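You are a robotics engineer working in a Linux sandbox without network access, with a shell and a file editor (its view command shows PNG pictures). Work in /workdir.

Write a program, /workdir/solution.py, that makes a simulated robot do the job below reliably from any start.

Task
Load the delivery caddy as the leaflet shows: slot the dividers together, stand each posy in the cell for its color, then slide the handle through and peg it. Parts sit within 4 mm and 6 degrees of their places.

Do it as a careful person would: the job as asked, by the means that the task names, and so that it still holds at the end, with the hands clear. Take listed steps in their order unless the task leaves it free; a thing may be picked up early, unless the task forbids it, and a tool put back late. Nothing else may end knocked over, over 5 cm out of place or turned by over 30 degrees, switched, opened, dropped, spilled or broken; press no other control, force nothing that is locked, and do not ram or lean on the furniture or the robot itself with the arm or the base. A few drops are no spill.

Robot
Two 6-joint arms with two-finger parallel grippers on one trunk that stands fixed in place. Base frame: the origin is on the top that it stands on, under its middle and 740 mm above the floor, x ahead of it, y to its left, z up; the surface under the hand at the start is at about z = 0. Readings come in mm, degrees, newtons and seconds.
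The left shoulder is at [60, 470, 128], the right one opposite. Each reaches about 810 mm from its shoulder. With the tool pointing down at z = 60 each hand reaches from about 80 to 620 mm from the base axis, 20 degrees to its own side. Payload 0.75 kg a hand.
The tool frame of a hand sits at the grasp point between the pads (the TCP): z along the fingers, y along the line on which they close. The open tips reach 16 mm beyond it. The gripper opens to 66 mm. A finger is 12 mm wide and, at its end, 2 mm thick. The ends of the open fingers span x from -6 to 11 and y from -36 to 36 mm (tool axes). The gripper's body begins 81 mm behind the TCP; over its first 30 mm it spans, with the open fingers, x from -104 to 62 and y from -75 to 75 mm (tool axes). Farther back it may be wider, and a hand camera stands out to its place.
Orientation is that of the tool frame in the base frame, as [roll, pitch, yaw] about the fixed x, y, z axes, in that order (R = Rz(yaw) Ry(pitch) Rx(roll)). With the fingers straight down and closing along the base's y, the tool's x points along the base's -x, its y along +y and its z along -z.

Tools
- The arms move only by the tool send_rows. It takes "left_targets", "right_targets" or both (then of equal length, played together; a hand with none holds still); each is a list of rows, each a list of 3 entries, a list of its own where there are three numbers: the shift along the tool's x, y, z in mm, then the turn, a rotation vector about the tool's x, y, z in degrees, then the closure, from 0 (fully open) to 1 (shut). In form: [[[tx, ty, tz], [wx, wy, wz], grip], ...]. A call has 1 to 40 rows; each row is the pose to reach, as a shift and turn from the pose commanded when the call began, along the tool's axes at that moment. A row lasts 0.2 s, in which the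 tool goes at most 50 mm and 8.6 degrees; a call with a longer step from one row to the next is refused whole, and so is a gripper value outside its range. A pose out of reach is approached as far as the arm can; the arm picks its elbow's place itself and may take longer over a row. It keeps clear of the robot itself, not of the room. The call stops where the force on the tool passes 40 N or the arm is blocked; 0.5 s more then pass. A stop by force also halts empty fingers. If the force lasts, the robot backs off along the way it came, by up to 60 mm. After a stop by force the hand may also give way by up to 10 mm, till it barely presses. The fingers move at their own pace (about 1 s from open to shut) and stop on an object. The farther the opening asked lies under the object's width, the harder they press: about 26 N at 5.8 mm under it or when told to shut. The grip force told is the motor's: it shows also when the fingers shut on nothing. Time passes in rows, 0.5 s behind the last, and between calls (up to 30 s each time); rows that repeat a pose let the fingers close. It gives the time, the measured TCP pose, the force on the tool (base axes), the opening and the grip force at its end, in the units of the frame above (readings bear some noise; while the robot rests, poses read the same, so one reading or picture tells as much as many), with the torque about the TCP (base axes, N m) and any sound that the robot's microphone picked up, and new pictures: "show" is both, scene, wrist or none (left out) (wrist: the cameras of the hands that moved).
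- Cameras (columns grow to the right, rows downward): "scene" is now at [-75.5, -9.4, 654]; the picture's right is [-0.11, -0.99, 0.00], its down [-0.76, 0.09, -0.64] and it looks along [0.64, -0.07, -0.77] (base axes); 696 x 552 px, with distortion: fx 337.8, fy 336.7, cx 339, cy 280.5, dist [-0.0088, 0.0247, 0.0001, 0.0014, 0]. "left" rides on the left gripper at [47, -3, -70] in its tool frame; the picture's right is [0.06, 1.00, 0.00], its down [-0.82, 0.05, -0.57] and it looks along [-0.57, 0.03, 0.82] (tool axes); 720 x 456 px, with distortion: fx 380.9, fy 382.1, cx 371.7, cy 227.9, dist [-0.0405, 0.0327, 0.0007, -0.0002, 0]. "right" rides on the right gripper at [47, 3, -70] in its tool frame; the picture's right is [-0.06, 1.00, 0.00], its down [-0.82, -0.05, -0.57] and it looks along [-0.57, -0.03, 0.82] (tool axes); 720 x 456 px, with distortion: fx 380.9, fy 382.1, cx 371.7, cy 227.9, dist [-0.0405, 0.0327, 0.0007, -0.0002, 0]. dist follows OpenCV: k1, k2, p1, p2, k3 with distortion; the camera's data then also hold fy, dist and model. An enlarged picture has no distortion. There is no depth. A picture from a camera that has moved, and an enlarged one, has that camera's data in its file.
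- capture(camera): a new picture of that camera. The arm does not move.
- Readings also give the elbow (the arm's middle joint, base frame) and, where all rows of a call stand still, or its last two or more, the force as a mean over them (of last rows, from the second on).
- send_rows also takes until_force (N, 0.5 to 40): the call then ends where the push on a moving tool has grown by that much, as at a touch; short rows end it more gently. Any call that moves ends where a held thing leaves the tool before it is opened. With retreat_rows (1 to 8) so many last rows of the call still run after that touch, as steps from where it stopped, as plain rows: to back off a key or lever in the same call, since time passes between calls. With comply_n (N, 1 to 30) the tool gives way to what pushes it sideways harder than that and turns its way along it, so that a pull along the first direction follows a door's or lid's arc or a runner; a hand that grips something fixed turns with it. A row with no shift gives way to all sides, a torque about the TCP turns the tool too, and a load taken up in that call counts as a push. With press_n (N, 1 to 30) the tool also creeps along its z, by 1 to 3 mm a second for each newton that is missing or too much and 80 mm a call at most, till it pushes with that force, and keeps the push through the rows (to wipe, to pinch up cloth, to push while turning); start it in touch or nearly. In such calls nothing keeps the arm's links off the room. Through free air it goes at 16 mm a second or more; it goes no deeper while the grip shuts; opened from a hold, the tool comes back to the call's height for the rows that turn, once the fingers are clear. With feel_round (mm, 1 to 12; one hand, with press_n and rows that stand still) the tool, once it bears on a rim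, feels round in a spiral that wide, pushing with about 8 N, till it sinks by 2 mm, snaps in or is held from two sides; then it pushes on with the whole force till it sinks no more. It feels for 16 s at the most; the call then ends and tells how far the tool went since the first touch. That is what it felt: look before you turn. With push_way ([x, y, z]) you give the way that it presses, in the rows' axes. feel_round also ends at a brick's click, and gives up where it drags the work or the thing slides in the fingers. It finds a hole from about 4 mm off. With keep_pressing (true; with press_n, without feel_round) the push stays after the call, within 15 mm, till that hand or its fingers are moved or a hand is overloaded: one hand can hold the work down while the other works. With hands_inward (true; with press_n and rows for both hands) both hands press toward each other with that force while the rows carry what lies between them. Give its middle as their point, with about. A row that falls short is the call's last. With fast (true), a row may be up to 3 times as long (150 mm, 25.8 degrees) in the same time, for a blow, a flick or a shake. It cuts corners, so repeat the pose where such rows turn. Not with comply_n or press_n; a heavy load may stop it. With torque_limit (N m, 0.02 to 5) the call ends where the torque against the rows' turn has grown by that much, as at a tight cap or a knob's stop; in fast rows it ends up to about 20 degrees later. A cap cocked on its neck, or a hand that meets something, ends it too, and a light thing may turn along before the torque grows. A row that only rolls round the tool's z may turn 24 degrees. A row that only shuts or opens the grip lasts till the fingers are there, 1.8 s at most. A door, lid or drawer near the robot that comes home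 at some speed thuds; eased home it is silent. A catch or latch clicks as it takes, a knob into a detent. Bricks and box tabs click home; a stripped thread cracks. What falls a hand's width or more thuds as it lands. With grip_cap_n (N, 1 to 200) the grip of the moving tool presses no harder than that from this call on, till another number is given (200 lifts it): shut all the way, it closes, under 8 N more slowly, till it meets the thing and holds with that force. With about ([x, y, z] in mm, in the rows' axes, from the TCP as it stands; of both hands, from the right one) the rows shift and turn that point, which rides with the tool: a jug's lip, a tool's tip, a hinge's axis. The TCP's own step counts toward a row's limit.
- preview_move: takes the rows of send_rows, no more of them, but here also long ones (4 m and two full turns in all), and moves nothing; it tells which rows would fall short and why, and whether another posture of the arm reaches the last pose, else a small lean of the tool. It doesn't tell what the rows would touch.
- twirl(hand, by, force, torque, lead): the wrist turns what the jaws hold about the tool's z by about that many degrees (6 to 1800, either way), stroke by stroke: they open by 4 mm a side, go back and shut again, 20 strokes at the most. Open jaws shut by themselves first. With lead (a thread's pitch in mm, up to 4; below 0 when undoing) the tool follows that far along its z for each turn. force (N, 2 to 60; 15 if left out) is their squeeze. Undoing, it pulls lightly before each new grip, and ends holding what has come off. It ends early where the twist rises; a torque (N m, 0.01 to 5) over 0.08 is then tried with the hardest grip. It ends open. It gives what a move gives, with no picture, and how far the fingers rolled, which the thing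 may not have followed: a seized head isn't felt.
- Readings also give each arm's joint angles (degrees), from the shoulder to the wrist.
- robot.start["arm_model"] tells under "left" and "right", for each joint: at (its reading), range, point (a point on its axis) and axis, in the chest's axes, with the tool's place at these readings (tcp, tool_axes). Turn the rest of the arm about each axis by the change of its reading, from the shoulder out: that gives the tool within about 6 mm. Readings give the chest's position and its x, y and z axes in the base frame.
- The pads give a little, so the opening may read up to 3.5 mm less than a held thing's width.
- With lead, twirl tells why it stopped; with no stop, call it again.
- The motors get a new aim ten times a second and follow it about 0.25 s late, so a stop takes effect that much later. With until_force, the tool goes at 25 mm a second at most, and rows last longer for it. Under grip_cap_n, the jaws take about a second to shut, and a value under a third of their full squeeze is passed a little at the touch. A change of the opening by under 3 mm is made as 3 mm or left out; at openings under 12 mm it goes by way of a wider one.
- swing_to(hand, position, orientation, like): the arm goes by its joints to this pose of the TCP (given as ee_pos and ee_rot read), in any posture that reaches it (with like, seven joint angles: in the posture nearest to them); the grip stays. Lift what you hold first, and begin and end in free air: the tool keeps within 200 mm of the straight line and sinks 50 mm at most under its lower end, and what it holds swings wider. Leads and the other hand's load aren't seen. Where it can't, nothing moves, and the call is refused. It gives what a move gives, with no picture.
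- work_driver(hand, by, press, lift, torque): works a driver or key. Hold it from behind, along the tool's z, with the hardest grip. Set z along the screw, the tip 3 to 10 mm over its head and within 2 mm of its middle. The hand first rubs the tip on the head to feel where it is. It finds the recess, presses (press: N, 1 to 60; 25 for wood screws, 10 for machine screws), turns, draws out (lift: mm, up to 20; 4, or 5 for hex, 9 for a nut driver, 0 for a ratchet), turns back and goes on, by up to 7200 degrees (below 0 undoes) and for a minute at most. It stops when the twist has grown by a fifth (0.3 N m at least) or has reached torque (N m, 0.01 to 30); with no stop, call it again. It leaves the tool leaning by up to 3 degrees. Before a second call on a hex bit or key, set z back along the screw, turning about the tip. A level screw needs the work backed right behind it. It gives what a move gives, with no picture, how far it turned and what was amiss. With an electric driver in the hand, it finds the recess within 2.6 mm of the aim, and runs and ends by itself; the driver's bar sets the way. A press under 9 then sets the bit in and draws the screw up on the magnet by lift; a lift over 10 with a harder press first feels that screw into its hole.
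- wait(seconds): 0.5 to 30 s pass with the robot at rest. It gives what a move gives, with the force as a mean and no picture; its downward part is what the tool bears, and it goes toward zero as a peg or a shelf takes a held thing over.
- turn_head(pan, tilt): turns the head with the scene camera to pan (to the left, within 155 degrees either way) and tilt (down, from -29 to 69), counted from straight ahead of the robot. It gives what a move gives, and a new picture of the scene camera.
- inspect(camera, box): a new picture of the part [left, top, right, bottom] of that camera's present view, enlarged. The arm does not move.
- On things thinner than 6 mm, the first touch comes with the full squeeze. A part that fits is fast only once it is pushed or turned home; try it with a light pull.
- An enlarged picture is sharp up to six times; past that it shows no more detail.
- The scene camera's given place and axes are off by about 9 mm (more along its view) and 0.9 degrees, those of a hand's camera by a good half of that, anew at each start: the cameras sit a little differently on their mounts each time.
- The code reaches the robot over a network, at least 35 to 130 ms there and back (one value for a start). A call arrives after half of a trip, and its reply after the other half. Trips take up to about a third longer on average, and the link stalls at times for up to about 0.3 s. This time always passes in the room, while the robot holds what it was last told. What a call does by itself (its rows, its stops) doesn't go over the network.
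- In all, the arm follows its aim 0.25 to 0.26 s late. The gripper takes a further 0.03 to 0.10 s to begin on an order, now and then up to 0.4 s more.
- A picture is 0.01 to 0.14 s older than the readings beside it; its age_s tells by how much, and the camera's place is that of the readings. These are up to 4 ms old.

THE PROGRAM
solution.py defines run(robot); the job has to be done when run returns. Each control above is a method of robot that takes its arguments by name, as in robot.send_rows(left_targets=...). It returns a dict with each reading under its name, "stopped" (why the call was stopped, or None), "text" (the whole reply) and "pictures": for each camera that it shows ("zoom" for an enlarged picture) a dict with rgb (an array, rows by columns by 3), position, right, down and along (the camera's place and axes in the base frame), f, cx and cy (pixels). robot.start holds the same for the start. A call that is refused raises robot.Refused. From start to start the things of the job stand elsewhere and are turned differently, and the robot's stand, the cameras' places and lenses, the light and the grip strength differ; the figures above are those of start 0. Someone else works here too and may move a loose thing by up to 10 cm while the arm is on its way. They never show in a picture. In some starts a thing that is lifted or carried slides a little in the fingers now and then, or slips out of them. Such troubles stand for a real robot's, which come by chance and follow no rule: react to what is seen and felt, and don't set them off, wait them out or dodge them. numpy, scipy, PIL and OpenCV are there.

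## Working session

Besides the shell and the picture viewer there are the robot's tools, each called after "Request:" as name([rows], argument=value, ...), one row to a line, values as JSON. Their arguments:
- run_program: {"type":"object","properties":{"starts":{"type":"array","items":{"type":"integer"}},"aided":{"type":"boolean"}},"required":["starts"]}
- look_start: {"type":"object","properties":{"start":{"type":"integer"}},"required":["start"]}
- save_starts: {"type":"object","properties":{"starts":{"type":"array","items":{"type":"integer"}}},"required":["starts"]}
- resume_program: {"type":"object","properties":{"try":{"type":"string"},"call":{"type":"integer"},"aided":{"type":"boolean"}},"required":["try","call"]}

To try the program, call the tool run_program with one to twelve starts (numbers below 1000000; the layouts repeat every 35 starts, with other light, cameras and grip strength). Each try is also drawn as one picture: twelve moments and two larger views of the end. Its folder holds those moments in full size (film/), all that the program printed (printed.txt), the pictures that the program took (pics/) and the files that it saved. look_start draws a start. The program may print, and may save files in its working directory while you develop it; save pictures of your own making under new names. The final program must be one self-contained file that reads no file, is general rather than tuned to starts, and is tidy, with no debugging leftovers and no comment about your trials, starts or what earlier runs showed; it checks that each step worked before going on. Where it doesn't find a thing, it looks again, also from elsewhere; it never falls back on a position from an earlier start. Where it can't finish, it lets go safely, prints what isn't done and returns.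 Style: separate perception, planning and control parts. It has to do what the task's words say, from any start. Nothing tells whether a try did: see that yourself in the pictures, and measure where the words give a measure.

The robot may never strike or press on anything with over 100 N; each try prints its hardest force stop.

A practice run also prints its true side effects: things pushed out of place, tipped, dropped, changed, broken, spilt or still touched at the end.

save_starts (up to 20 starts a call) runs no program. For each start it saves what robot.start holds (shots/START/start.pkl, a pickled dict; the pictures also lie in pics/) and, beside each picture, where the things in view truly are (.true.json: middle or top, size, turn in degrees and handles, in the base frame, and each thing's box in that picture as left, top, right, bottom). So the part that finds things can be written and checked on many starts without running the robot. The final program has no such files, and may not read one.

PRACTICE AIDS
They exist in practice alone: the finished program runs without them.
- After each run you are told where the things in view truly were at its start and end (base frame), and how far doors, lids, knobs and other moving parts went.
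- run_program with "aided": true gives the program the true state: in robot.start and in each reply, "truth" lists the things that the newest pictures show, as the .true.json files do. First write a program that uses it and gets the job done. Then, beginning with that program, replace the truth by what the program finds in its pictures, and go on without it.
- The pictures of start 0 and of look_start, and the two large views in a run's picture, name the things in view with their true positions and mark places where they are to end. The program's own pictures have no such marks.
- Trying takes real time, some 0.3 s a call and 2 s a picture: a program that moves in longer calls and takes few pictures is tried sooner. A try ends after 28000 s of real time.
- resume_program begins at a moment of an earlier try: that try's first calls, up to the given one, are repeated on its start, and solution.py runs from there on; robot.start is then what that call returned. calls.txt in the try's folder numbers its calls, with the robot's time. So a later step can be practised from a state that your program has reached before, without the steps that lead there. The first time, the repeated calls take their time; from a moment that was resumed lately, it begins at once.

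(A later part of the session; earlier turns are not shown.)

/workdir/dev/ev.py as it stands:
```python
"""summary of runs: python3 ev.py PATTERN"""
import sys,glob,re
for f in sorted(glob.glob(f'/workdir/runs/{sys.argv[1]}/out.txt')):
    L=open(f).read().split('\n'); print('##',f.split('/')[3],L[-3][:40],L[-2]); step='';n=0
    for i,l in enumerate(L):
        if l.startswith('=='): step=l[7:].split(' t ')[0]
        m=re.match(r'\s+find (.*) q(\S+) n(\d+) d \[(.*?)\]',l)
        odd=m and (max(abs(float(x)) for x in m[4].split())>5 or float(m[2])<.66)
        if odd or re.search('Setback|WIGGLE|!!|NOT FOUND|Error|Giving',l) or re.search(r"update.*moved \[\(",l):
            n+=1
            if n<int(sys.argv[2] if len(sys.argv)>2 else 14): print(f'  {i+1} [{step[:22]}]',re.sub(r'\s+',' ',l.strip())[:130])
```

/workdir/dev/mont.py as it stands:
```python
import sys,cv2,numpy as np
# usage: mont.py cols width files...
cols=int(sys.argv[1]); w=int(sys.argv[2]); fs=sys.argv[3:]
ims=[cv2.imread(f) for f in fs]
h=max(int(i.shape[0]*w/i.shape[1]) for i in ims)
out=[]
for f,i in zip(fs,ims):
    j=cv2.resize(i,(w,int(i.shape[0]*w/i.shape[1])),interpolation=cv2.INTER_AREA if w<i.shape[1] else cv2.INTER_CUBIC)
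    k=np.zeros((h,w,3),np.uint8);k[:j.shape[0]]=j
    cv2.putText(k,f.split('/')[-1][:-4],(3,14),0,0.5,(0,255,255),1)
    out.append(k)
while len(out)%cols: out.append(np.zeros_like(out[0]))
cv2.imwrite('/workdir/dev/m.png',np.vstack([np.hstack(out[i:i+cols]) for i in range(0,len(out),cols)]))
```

Request:
run_program(starts=[142,145,151,152,158,147,149,154], aided=true)

```text
start 142: the program ran to its end; ended at 1406 s after 693 calls; force stops 0; side effects: none; picture: runs/016_start142/film.png
truly, at the start (base frame, mm): delivery caddy middle [336.0, 162.0, 87.0], turned 93.0 degrees; long divider middle [403.0, 546.0, 28.0], turned 6.0 degrees; short divider middle [332.0, 502.0, 28.0], turned 6.0 degrees; short divider middle [481.0, 517.0, 28.0], turned 6.0 degrees; short divider middle [410.0, 474.0, 28.0], turned 6.0 degrees; table posy middle [414.0, -34.0, 62.0], turned 172.0 degrees; table posy middle [542.0, -186.0, 62.0], turned -20.0 degrees; table posy middle [505.0, -77.0, 62.0], turned -46.0 degrees; table posy middle [134.0, -45.0, 62.0], turned 45.0 degrees; table posy middle [144.0, -159.0, 62.0], turned -158.0 degrees; table posy middle [405.0, -123.0, 62.0], turned -35.0 degrees; table posy middle [310.0, -29.0, 62.0], turned 84.0 degrees; table posy middle [224.0, -61.0, 62.0], turned 115.0 degrees; handle bar middle [104.0, 220.0, 9.0], turned 73.0 degrees; handle peg middle [281.0, 393.0, 8.0], turned -97.0 degrees; handle peg middle [216.0, 188.0, 8.0], turned 111.0 degrees
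truly, at the end (base frame, mm): delivery caddy middle [337.0, 162.0, 87.0], turned 93.0 degrees; long divider middle [337.0, 163.0, 32.0], turned -87.0 degrees; short divider middle [334.0, 226.0, 32.0], turned 3.0 degrees; short divider middle [337.0, 162.0, 32.0], turned 3.0 degrees; short divider middle [340.0, 99.0, 32.0], turned 3.0 degrees; table posy middle [299.0, 255.0, 72.0], turned -145.0 degrees; table posy middle [305.0, 193.0, 72.0], turned -67.0 degrees; table posy middle [374.0, 71.0, 72.0], turned -24.0 degrees; table posy middle [363.0, 257.0, 72.0], turned -134.0 degrees; table posy middle [309.0, 66.0, 72.0], turned -126.0 degrees; table posy middle [367.0, 194.0, 72.0], turned -2.0 degrees; table posy middle [368.0, 135.0, 72.0], turned 77.0 degrees; table posy middle [239.0, -171.0, 24.0], turned -86.0 degrees; handle bar middle [104.0, 220.0, 9.0], turned 73.0 degrees; handle peg middle [281.0, 393.0, 8.0], turned -97.0 degrees; handle peg middle [216.0, 188.0, 8.0], turned 111.0 degrees
8 setbacks; Not done: the purple posy of the front row, the handle, the left peg, the right peg done 693 347 1651

start 145: the program ran to its end; ended at 715 s after 592 calls; force stops 0; side effects: none; picture: runs/016_start145/film.png
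truly, at the start (base frame, mm): delivery caddy middle [320.0, 158.0, 87.0], turned -88.0 degrees; long divider middle [394.0, 468.0, 28.0], turned -5.0 degrees; short divider middle [316.0, 439.0, 28.0], turned -5.0 degrees; short divider middle [465.0, 425.0, 28.0], turned -5.0 degrees; short divider middle [387.0, 397.0, 28.0], turned -5.0 degrees; table posy middle [454.0, -192.0, 62.0], turned -5.0 degrees; table posy middle [129.0, -5.0, 62.0], turned -104.0 degrees; table posy middle [473.0, 157.0, 62.0], turned -98.0 degrees; table posy middle [87.0, 104.0, 62.0], turned 127.0 degrees; table posy middle [127.0, -203.0, 62.0], turned 143.0 degrees; table posy middle [374.0, -85.0, 62.0], turned 180.0 degrees; table posy middle [249.0, -191.0, 62.0], turned -157.0 degrees; table posy middle [449.0, 2.0, 62.0], turned 16.0 degrees; handle bar middle [199.0, 104.0, 9.0], turned -92.0 degrees; handle peg middle [178.0, 402.0, 8.0], turned 7.0 degrees; handle peg middle [151.0, 352.0, 8.0], turned 98.0 degrees
truly, at the end (base frame, mm): delivery caddy middle [321.0, 158.0, 87.0], turned -88.0 degrees; long divider middle [321.0, 158.0, 32.0], turned -88.0 degrees; short divider middle [321.0, 158.0, 32.0], turned 2.0 degrees; short divider middle [319.0, 221.0, 32.0], turned 2.0 degrees; short divider middle [323.0, 94.0, 32.0], turned 2.0 degrees; table posy middle [284.0, 252.0, 72.0], turned 90.0 degrees; table posy middle [355.0, 128.0, 72.0], turned -101.0 degrees; table posy middle [289.0, 124.0, 72.0], turned -15.0 degrees; table posy middle [350.0, 251.0, 72.0], turned -160.0 degrees; table posy middle [292.0, 60.0, 72.0], turned -175.0 degrees; table posy middle [351.0, 188.0, 72.0], turned -127.0 degrees; table posy middle [288.0, 188.0, 72.0],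 turned 159.0 degrees; table posy middle [355.0, 65.0, 72.0], turned -24.0 degrees; handle bar middle [321.0, 159.0, 151.0], turned 92.0 degrees; handle peg middle [178.0, 402.0, 8.0], turned 7.0 degrees; handle peg middle [317.0, 305.0, 157.0], turned 2.0 degrees
8 setbacks; Not done: the right peg done 592 284 1056

start 151: the program ran to its end; ended at 1695 s after 908 calls; force stops 0; side effects: none; picture: runs/016_start151/film.png
truly, at the start (base frame, mm): delivery caddy middle [324.0, 158.0, 87.0], turned -81.0 degrees; long divider middle [442.0, 441.0, 28.0], turned 4.0 degrees; short divider middle [370.0, 400.0, 28.0], turned 4.0 degrees; short divider middle [519.0, 411.0, 28.0], turned 4.0 degrees; short divider middle [447.0, 369.0, 28.0], turned 4.0 degrees; table posy middle [300.0, -245.0, 62.0], turned 75.0 degrees; table posy middle [395.0, -31.0, 62.0], turned 174.0 degrees; table posy middle [426.0, -208.0, 62.0], turned -87.0 degrees; table posy middle [330.0, -163.0, 62.0], turned 154.0 degrees; table posy middle [254.0, -42.0, 62.0], turned 22.0 degrees; table posy middle [94.0, 1.0, 62.0], turned 15.0 degrees; table posy middle [598.0, -158.0, 62.0], turned -83.0 degrees; table posy middle [142.0, -110.0, 62.0], turned -95.0 degrees; handle bar middle [461.0, 51.0, 9.0], turned -95.0 degrees; handle peg middle [218.0, 518.0, 8.0], turned -106.0 degrees; handle peg middle [115.0, 150.0, 8.0], turned -172.0 degrees
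truly, at the end (base frame, mm): delivery caddy middle [327.0, 161.0, 87.0], turned -80.0 degrees; long divider middle [327.0, 161.0, 32.0], turned -80.0 degrees; short divider middle [338.0, 99.0, 32.0], turned 10.0 degrees; short divider middle [316.0, 224.0, 32.0], turned 10.0 degrees; short divider middle [326.0, 161.0, 32.0], turned 10.0 degrees; table posy middle [352.0, 197.0, 72.0], turned 171.0 degrees; table posy middle [363.0, 134.0, 72.0], turned 174.0 degrees; table posy middle [300.0, 125.0, 72.0], turned -37.0 degrees; table posy middle [311.0, 60.0, 72.0], turned 175.0 degrees; table posy middle [342.0, 257.0, 72.0], turned 102.0 degrees; table posy middle [279.0, 246.0, 72.0], turned -165.0 degrees; table posy middle [291.0, 186.0, 72.0], turned -51.0 degrees; table posy middle [374.0, 73.0, 72.0], turned -65.0 degrees; handle bar middle [326.0, 161.0, 151.0], turned -80.0 degrees; handle peg middle [159.0, 457.0, 8.0], turned -87.0 degrees; handle peg middle [301.0, 305.0, 157.0], turned 24.0 degrees
10 setbacks; Not done: the right peg done 908 433 1810

start 152: the program ran to its end; ended at 817 s after 594 calls; force stops 0; side effects: none; picture: runs/016_start152/film.png
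truly, at the start (base frame, mm): delivery caddy middle [303.0, 1.0, 87.0], turned -103.0 degrees; long divider middle [376.0, 293.0, 28.0], turned -5.0 degrees; short divider middle [298.0, 264.0, 28.0], turned -5.0 degrees; short divider middle [448.0, 252.0, 28.0], turned -5.0 degrees; short divider middle [370.0, 222.0, 28.0], turned -5.0 degrees; table posy middle [108.0, -176.0, 62.0], turned 86.0 degrees; table posy middle [242.0, -212.0, 62.0], turned 44.0 degrees; table posy middle [372.0, -311.0, 62.0], turned 88.0 degrees; table posy middle [139.0, -291.0, 62.0], turned -45.0 degrees; table posy middle [279.0, -355.0, 62.0], turned 122.0 degrees; table posy middle [511.0, -301.0, 62.0], turned -145.0 degrees; table posy middle [485.0, -421.0, 62.0], turned 96.0 degrees; table posy middle [-1.0, -322.0, 62.0], turned 170.0 degrees; handle bar middle [179.0, -33.0, 9.0], turned -90.0 degrees; handle peg middle [124.0, 83.0, 8.0], turned -146.0 degrees; handle peg middle [125.0, 336.0, 8.0], turned -153.0 degrees
truly, at the end (base frame, mm): delivery caddy middle [304.0, -1.0, 87.0], turned -104.0 degrees; long divider middle [304.0, -1.0, 32.0], turned 76.0 degrees; short divider middle [289.0, -63.0, 32.0], turned -14.0 degrees; short divider middle [318.0, 61.0, 32.0], turned -14.0 degrees; short divider middle [304.0, -1.0, 32.0], turned -14.0 degrees; table posy middle [341.0, 22.0, 72.0], turned 122.0 degrees; table posy middle [281.0, 36.0, 72.0], turned 101.0 degrees; table posy middle [312.0, -100.0, 72.0], turned 84.0 degrees; table posy middle [253.0, -84.0, 72.0], turned -73.0 degrees; table posy middle [356.0, 84.0, 72.0], turned 118.0 degrees; table posy middle [294.0, 99.0, 72.0], turned -168.0 degrees; table posy middle [327.0, -38.0, 72.0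], turned 93.0 degrees; table posy middle [-1.0, -322.0, 62.0], turned 170.0 degrees; handle bar middle [179.0, -33.0, 9.0], turned -90.0 degrees; handle peg middle [124.0, 83.0, 8.0], turned -146.0 degrees; handle peg middle [125.0, 336.0, 8.0], turned -153.0 degrees
8 setbacks; Not done: the purple posy of the front row, the handle, the left peg, the right peg done 594 266 1059

start 158: the program ran to its end; ended at 739 s after 550 calls; force stops 0; side effects: none; picture: runs/016_start158/film.png
truly, at the start (base frame, mm): delivery caddy middle [338.0, 60.0, 87.0], turned -89.0 degrees; long divider middle [400.0, 381.0, 28.0], turned 0.0 degrees; short divider middle [325.0, 345.0, 28.0], turned 0.0 degrees; short divider middle [475.0, 345.0, 28.0], turned 0.0 degrees; short divider middle [400.0, 309.0, 28.0], turned 0.0 degrees; table posy middle [268.0, -223.0, 62.0], turned -84.0 degrees; table posy middle [635.0, -230.0, 62.0], turned 167.0 degrees; table posy middle [107.0, -247.0, 62.0], turned -162.0 degrees; table posy middle [160.0, 145.0, 62.0], turned 33.0 degrees; table posy middle [303.0, -306.0, 62.0], turned -68.0 degrees; table posy middle [419.0, -225.0, 62.0], turned 56.0 degrees; table posy middle [525.0, -182.0, 62.0], turned 169.0 degrees; table posy middle [457.0, 5.0, 62.0], turned -5.0 degrees; handle bar middle [231.0, 77.0, 9.0], turned -90.0 degrees; handle peg middle [290.0, 268.0, 8.0], turned 128.0 degrees; handle peg middle [406.0, 443.0, 8.0], turned -51.0 degrees
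truly, at the end (base frame, mm): delivery caddy middle [340.0, 60.0, 87.0], turned -90.0 degrees; long divider middle [340.0, 60.0, 32.0], turned -90.0 degrees; short divider middle [340.0, 60.0, 32.0], turned 0.0 degrees; short divider middle [341.0, 123.0, 32.0], turned 0.0 degrees; short divider middle [341.0, -4.0, 32.0], turned 0.0 degrees; table posy middle [372.0, 90.0, 72.0], turned -35.0 degrees; table posy middle [307.0, 90.0, 72.0], turned -164.0 degrees; table posy middle [372.0, -34.0, 72.0], turned -142.0 degrees; table posy middle [371.0, 155.0, 72.0], turned 3.0 degrees; table posy middle [309.0, -34.0, 72.0], turned -49.0 degrees; table posy middle [309.0, 155.0, 72.0], turned 116.0 degrees; table posy middle [371.0, 30.0, 72.0], turned -140.0 degrees; table posy middle [309.0, 28.0, 72.0], turned -95.0 degrees; handle bar middle [341.0, 58.0, 151.0], turned -90.0 degrees; handle peg middle [341.0, -87.0, 157.0], turned 166.0 degrees; handle peg middle [340.0, 205.0, 157.0], turned -15.0 degrees
1 setbacks; The caddy is loaded. done 550 239 1012

start 147: the program ran to its end; ended at 895 s after 709 calls; force stops 0; side effects: none; picture: runs/016_start147/film.png
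truly, at the start (base frame, mm): delivery caddy middle [330.0, 9.0, 87.0], turned -89.0 degrees; long divider middle [400.0, 331.0, 28.0], turned 0.0 degrees; short divider middle [325.0, 295.0, 28.0], turned 0.0 degrees; short divider middle [475.0, 295.0, 28.0], turned 0.0 degrees; short divider middle [400.0, 259.0, 28.0], turned 0.0 degrees; table posy middle [461.0, -60.0, 62.0], turned -99.0 degrees; table posy middle [330.0, -248.0, 62.0], turned 109.0 degrees; table posy middle [456.0, -287.0, 62.0], turned -35.0 degrees; table posy middle [231.0, -228.0, 62.0], turned 60.0 degrees; table posy middle [68.0, -201.0, 62.0], turned -3.0 degrees; table posy middle [206.0, -317.0, 62.0], turned -101.0 degrees; table posy middle [469.0, -155.0, 62.0], turned 11.0 degrees; table posy middle [164.0, -70.0, 62.0], turned -104.0 degrees; handle bar middle [220.0, 30.0, 9.0], turned -90.0 degrees; handle peg middle [481.0, 383.0, 8.0], turned -8.0 degrees; handle peg middle [132.0, 81.0, 8.0], turned -59.0 degrees
truly, at the end (base frame, mm): delivery caddy middle [331.0, 8.0, 87.0], turned -89.0 degrees; long divider middle [332.0, 9.0, 32.0], turned -89.0 degrees; short divider middle [333.0, -55.0, 32.0], turned 1.0 degrees; short divider middle [330.0, 72.0, 32.0], turned 1.0 degrees; short divider middle [331.0, 8.0, 32.0], turned 1.0 degrees; table posy middle [362.0, 40.0, 72.0], turned -47.0 degrees; table posy middle [364.0, -23.0, 72.0], turned 109.0 degrees; table posy middle [302.0, -25.0, 72.0], turned -5.0 degrees; table posy middle [301.0, -85.0, 72.0], turned 39.0 degrees; table posy middle [363.0, 104.0, 72.0], turned -56.0 degrees; table posy middle [298.0, 104.0, 72.0], turned -171.0 degrees; table posy middle [297.0, 40.0, 72.0], turned -9.0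 degrees; table posy middle [364.0, -86.0, 72.0], turned -103.0 degrees; handle bar middle [332.0, 9.0, 151.0], turned -89.0 degrees; handle peg middle [330.0, 154.0, 157.0], turned -2.0 degrees; handle peg middle [335.0, -137.0, 157.0], turned -180.0 degrees
4 setbacks; The caddy is loaded. done 709 305 1186

start 149: the program ran to its end; ended at 744 s after 553 calls; force stops 0; side effects: none; picture: runs/016_start149/film.png
truly, at the start (base frame, mm): delivery caddy middle [328.0, 26.0, 87.0], turned -86.0 degrees; long divider middle [452.0, 367.0, 28.0], turned -13.0 degrees; short divider middle [371.0, 349.0, 28.0], turned -13.0 degrees; short divider middle [517.0, 314.0, 28.0], turned -13.0 degrees; short divider middle [435.0, 297.0, 28.0], turned -13.0 degrees; table posy middle [558.0, -386.0, 62.0], turned -117.0 degrees; table posy middle [466.0, -76.0, 62.0], turned 37.0 degrees; table posy middle [377.0, -194.0, 62.0], turned -114.0 degrees; table posy middle [104.0, 7.0, 62.0], turned -96.0 degrees; table posy middle [211.0, -195.0, 62.0], turned -171.0 degrees; table posy middle [470.0, -167.0, 62.0], turned -103.0 degrees; table posy middle [330.0, -332.0, 62.0], turned 40.0 degrees; table posy middle [143.0, -94.0, 62.0], turned -144.0 degrees; handle bar middle [214.0, 30.0, 9.0], turned -92.0 degrees; handle peg middle [485.0, 211.0, 8.0], turned 140.0 degrees; handle peg middle [310.0, 207.0, 8.0], turned -166.0 degrees
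truly, at the end (base frame, mm): delivery caddy middle [329.0, 27.0, 87.0], turned -86.0 degrees; long divider middle [329.0, 26.0, 32.0], turned -86.0 degrees; short divider middle [333.0, -37.0, 32.0], turned 3.0 degrees; short divider middle [325.0, 90.0, 32.0], turned 4.0 degrees; short divider middle [329.0, 26.0, 32.0], turned 4.0 degrees; table posy middle [358.0, 59.0, 72.0], turned -41.0 degrees; table posy middle [295.0, 55.0, 72.0], turned 11.0 degrees; table posy middle [298.0, -6.0, 72.0], turned -122.0 degrees; table posy middle [303.0, -69.0, 72.0], turned -40.0 degrees; table posy middle [355.0, 122.0, 72.0], turned 172.0 degrees; table posy middle [291.0, 120.0, 72.0], turned -118.0 degrees; table posy middle [363.0, -2.0, 72.0], turned 76.0 degrees; table posy middle [367.0, -66.0, 72.0], turned -109.0 degrees; handle bar middle [329.0, 26.0, 151.0], turned -86.0 degrees; handle peg middle [339.0, -119.0, 157.0], turned 171.0 degrees; handle peg middle [319.0, 172.0, 157.0], turned -11.0 degrees
0 setbacks; The caddy is loaded. done 553 231 1001

start 154: the program ran to its end; ended at 868 s after 587 calls; force stops 0; side effects: none; picture: runs/016_start154/film.png
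truly, at the start (base frame, mm): delivery caddy middle [343.0, 122.0, 87.0], turned 95.0 degrees; long divider middle [413.0, 405.0, 28.0], turned 0.0 degrees; short divider middle [338.0, 369.0, 28.0], turned 0.0 degrees; short divider middle [488.0, 369.0, 28.0], turned 0.0 degrees; short divider middle [413.0, 333.0, 28.0], turned 0.0 degrees; table posy middle [442.0, -265.0, 62.0], turned -172.0 degrees; table posy middle [451.0, -70.0, 62.0], turned 104.0 degrees; table posy middle [539.0, -240.0, 62.0], turned 61.0 degrees; table posy middle [110.0, -62.0, 62.0], turned 69.0 degrees; table posy middle [174.0, -214.0, 62.0], turned 167.0 degrees; table posy middle [477.0, 25.0, 62.0], turned -3.0 degrees; table posy middle [437.0, -146.0, 62.0], turned 4.0 degrees; table posy middle [284.0, -111.0, 62.0], turned 20.0 degrees; handle bar middle [219.0, 103.0, 9.0], turned 91.0 degrees; handle peg middle [163.0, 316.0, 8.0], turned -137.0 degrees; handle peg middle [139.0, 217.0, 8.0], turned 10.0 degrees
truly, at the end (base frame, mm): delivery caddy middle [345.0, 122.0, 87.0], turned 95.0 degrees; long divider middle [345.0, 122.0, 32.0], turned -85.0 degrees; short divider middle [340.0, 186.0, 32.0], turned 5.0 degrees; short divider middle [350.0, 59.0, 32.0], turned 5.0 degrees; short divider middle [344.0, 122.0, 32.0], turned 5.0 degrees; table posy middle [373.0, 154.0, 72.0], turned -127.0 degrees; table posy middle [310.0, 152.0, 72.0], turned 80.0 degrees; table posy middle [315.0, 88.0, 72.0], turned 87.0 degrees; table posy middle [368.0, 217.0, 72.0], turned -115.0 degrees; table posy middle [321.0, 24.0, 72.0], turned -168.0 degrees; table posy middle [305.0, 213.0, 72.0], turned 152.0 degrees; table posy middle [377.0, 93.0, 72.0], turned 9.0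 degrees; table posy middle [383.0, 32.0, 72.0], turned -35.0 degrees; handle bar middle [345.0, 120.0, 151.0], turned 95.0 degrees; handle peg middle [357.0, -25.0, 157.0], turned 173.0 degrees; handle peg middle [333.0, 266.0, 157.0], turned 1.0 degrees
2 setbacks; The caddy is loaded. done 587 257 1077
```

```bash
cd /workdir/dev; python3 ev.py '014*'
```

```text
(no output)
```

```bash
cd /workdir/dev && python3 ev.py '016*'
```

```text
## 016_start142 Not done: the purple posy of the front r done 693 347 1651
  102 [purple posy of the bac] NOT FOUND purple posy [(0.52, 95), (0.56, 104)] call 242 o 27
  103 [purple posy of the bac] Setback: the purple posy is not where it was expected.
  105 [purple posy of the bac] update 2 lost [] moved [('purple posy', [731.0, -329.0, 26.0])]
  129 [white posy of the back] find white posy q0.64 n109 d [-0.5 -0.4 0.6 0. 0. 0. ] o 34
  135 [white posy of the back] find white posy q0.65 n55 d [ 3.7 1.4 -4.6 0.9 -6.6 -1.1] o 36
  171 [yellow posy of the fro] find yellow posy q0.65 n140 d [-0.3 0.1 0.6 -0.3 -0.1 0.1] o 47
  183 [purple posy of the fro] update 8 lost [] moved [('purple posy', [230.0, -108.0, 26.0])]
  185 [purple posy of the fro] NOT FOUND purple posy [(0.51, 155), (0.51, 155)] call 432 o 50
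  186 [purple posy of the fro] Setback: the purple posy is not where it was expected.
  200 [purple posy of the fro] update 20 lost [] moved [('purple posy', [228.0, -109.0, 26.0])]
  202 [purple posy of the fro] NOT FOUND purple posy [(0.5, 153), (0.49, 151)] call 473 o 51
  203 [purple posy of the fro] Setback: the purple posy is not where it was expected.
  218 [purple posy of the fro] update 33 lost [] moved [('purple posy', [228.0, -108.0, 26.0])]
## 016_start145 Not done: the right peg done 592 284 1056
  130 [pink posy of the front] find pink posy q0.62 n167 d [-1.8 0.7 1.4 0. -0.1 0. ] o 36
  146 [white posy of the fron] find white posy q0.67 n133 d [ 4.3 -1.5 10.1 -0.5 3.1 0.2] o 41
  148 [white posy of the fron] find white posy q0.64 n144 d [-1.9 0.7 2. 0.8 2.9 -0.5] o 42
  224 [left peg] Setback: the left arm stopped: out of reach.
  244 [right peg] Setback: no way was found to bring the peg to its place.
  251 [right peg] Setback: no way was found to bring the peg to its place.
  259 [right peg] Setback: no way was found to bring the peg to its place.
  266 [right peg] Setback: no way was found to bring the peg to its place.
  274 [right peg] Setback: no way was found to bring the peg to its place.
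  281 [right peg] Setback: no way was found to bring the peg to its place.
  289 [right peg] Setback: no way was found to bring the peg to its place.
  290 [right peg] Giving up: too many setbacks.
## 016_start147 The caddy is loaded. done 709 305 1186
  26 [right short divider] find short divider q0.93 n290 d [ 4.6 -0.3 11.6 -0.2 10.9 -0.5] o 7
  33 [right short divider] find short divider q0.93 n285 d [ 0.9 -0.5 -0.8 -2.9 -7.5 0.4] o 9
  36 [right short divider] WIGGLE short divider 2.0 lag 6.5 call 128
  37 [right short divider] WIGGLE short divider 3.5 lag 6.6 call 129
  38 [right short divider] Setback: the short divider does not go in.
  46 [right short divider] find short divider q0.70 n279 d [ -9.5 0.7 -3.8 2.9 -28.6 0.4] o 11
  48 [right short divider] find short divider q0.93 n481 d [11.3 0.6 3. 0.1 -0.6 0.1] o 12
  51 [right short divider] Setback: the fingers missed the short divider.
  54 [right short divider] update 6 lost [] moved [('caddy', [337.0, 19.0, 0.0]), ('long divider', [337.0, 19.0, 10.0])]
  56 [right short divider] update 8 lost [] moved [('caddy', [337.0, 8.0, 0.0]), ('long divider', [337.0, 8.0, 10.0])]
  88 [middle short divider] WIGGLE short divider 2.0 lag 7.7 call 251
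  89 [middle short divider] WIGGLE short divider 3.5 lag 6.3 call 252
  90 [middle short divider] Setback: the short divider does not go in.
## 016_start149 The caddy is loaded. done 553 231 1001
  196 [handle] find peg q0.80 n276 d [ 1. 0.1 0.4 -0.1 -0. 5.2] o 58
## 016_start151 Not done: the right peg done 908 433 1810
  63 [left short divider] WIGGLE short divider 2.0 lag 6.3 call 174
  64 [left short divider] WIGGLE short divider 3.5 lag 4.7 call 175
  67 [left short divider] find short divider q0.88 n348 d [-0.3 -0.2 -0.9 -0.3 5.5 0.4] o 17
  93 [pink posy of the back ] find pink posy q0.65 n84 d [ 0.2 1. 1.4 -0.3 -0. 0.2] o 24
  101 [pink posy of the back ] Setback: the pink posy of the back row is not in its place.
  137 [white posy of the back] find white posy q0.65 n102 d [-1.2 -0.2 0.8 0. -0. -0. ] o 35
  176 [yellow posy of the fro] find yellow posy q0.65 n83 d [-0.3 -0.7 0.7 0. -0. 0. ] o 47
  189 [purple posy of the fro] find purple posy q0.62 n105 d [-0.7 -1.1 0.9 -0.5 0.9 0. ] o 51
  231 [handle] WIGGLE bar 2.0 lag 10.1 call 499
  232 [handle] WIGGLE bar 3.5 lag 9.1 call 500
  233 [handle] Setback: the bar does not go in.
  264 [left peg] Setback: the fingers missed the peg.
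  293 [right peg] Setback: a part is nowhere to be seen.
## 016_start152 Not done: the purple posy of the front r done 594 266 1059
  152 [white posy of the fron] Setback: the white posy of the front row is not in its place.
  154 [white posy of the fron] update 2 lost [] moved [('purple posy', [-13.0, -338.0, 0.0])]
  187 [purple posy of the fro] Setback: the right arm stopped: out of reach.
  196 [purple posy of the fro] Setback: the right arm stopped: out of reach.
  206 [purple posy of the fro] Setback: the right arm stopped: out of reach.
  215 [purple posy of the fro] Setback: the right arm stopped: out of reach.
  225 [purple posy of the fro] Setback: the right arm stopped: out of reach.
  234 [purple posy of the fro] Setback: the right arm stopped: out of reach.
  244 [purple posy of the fro] Setback: the right arm stopped: out of reach.
  245 [purple posy of the fro] Giving up: too many setbacks.
## 016_start154 The caddy is loaded. done 587 257 1077
  74 [yellow posy of the bac] NOT FOUND yellow posy [(0.54, 73), (0.55, 73)] call 188 o 19
  75 [yellow posy of the bac] Setback: the yellow posy is not where it was expected.
  162 [yellow posy of the fro] update 5 lost [] moved [('yellow posy', [175.0, -223.0, -0.0])]
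  164 [yellow posy of the fro] NOT FOUND yellow posy [(0.55, 74), (0.55, 73)] call 389 o 44
  165 [yellow posy of the fro] Setback: the yellow posy is not where it was expected.
  171 [yellow posy of the fro] update 9 lost [] moved [('yellow posy', [175.0, -223.0, -0.0])]
  173 [yellow posy of the fro] find yellow posy q0.62 n85 d [ 0.7 -1.2 -0.2 -0. 0.1 -0. ] o 45
  179 [yellow posy of the fro] find yellow posy q0.65 n98 d [ 1.5 0.3 -0.1 0.4 -0.3 -0.2] o 47
## 016_start158 The caddy is loaded. done 550 239 1012
  87 [pink posy of the back ] find pink posy q0.65 n86 d [-0.9 0.1 0.1 -0.1 0.2 -0.1] o 22
  167 [purple posy of the fro] find purple posy q0.64 n125 d [ 0. -0. 0.3 0. -0. 0. ] o 46
  170 [purple posy of the fro] find purple posy q0.63 n121 d [-0.5 -1.2 0.2 -0.2 0.4 0.2] o 47
  240 [right peg] WIGGLE peg 2.0 lag 9.7 call 512
  241 [right peg] WIGGLE peg 3.5 lag 8.1 call 513
  242 [right peg] Setback: the peg does not go in.
  249 [right peg] find peg q0.70 n110 d [-4.6 -0.3 -4.1 0. 5.3 -0.3] o 72
```

```bash
cd /workdir && python3 dev/mont.py 2 800 runs/016_start142/o027* runs/016_start142/o050* runs/016_start154/o019* runs/016_start151/o051* runs/016_start145/o036* runs/016_start158/o046*; grep -h -B3 TEXT runs/016_start145/out.txt | cut -c1-420; grep -h -B3 TEXT runs/016_start152/out.txt | head -4 | cut -c1-420
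```

```text
  plan peg [156. 359.   8.] 3.6 Pick left lean 90 at -12 (0.2s) call 480
  plan peg [180. 406.   8.] inf NoneType None  (0.1s) call 480
   find peg q0.81 n261 d [-0.2 -0.1 -0.1 -0.   0.   0.4]  o 67
   TEXT time_s: 630.6 | left_ee_pos: [171.8, 354.6, 47.1] | left_ee_rot: [179.4, 1.7, -175.6] | left_wrist_force: [1.0, 0.2, 1.3] | left_moment: [0.08, 0.11, -0.04] | left_opening: 29.4 | left_grasp_force: 0.1 | left_joint angles: [48.0, -27.3, 0.0, 153.0, -2.1, 53.8, 53.6] | left_elbow: [3.2, 532.8, 422.1] | left hand out of reach, approached as far as the arm can: row 1 (row 1: the arm would meet the robot's body; 
== the purple posy of the front row t 601.4 real 748 call 449
  plan purple posy [ -13. -338.    0.] 12.2 Pick right lean 45 at 4 (2.6s) call 449
   find purple posy q0.70 n200 d [ 1.1 -2.6 -1.1 -0.3 -0.1  0. ]  o 51
   TEXT time_s: 618.3 | left_ee_pos: [164.2, 272.1, 336.0] | left_ee_rot: [-173.0, 34.8, 118.0] | left_wrist_force: [0.6, -0.5, 0.3] | left_moment: [-0.01, 0.02, -0.03] | left_opening: 51.8 | left_grasp_force: 0.0 | left_joint angles: [50.0, -43.8, 0.0, 111.7, 14.0, 79.6, -12.8] | left_elbow: [-46.1, 596.1, 385.9] | right_ee_pos: [30.9, -326.3, 92.3] | right_ee_rot: [178.0, 44.3, 14.0] | right_wrist_force: [1.3, 0.4,
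```

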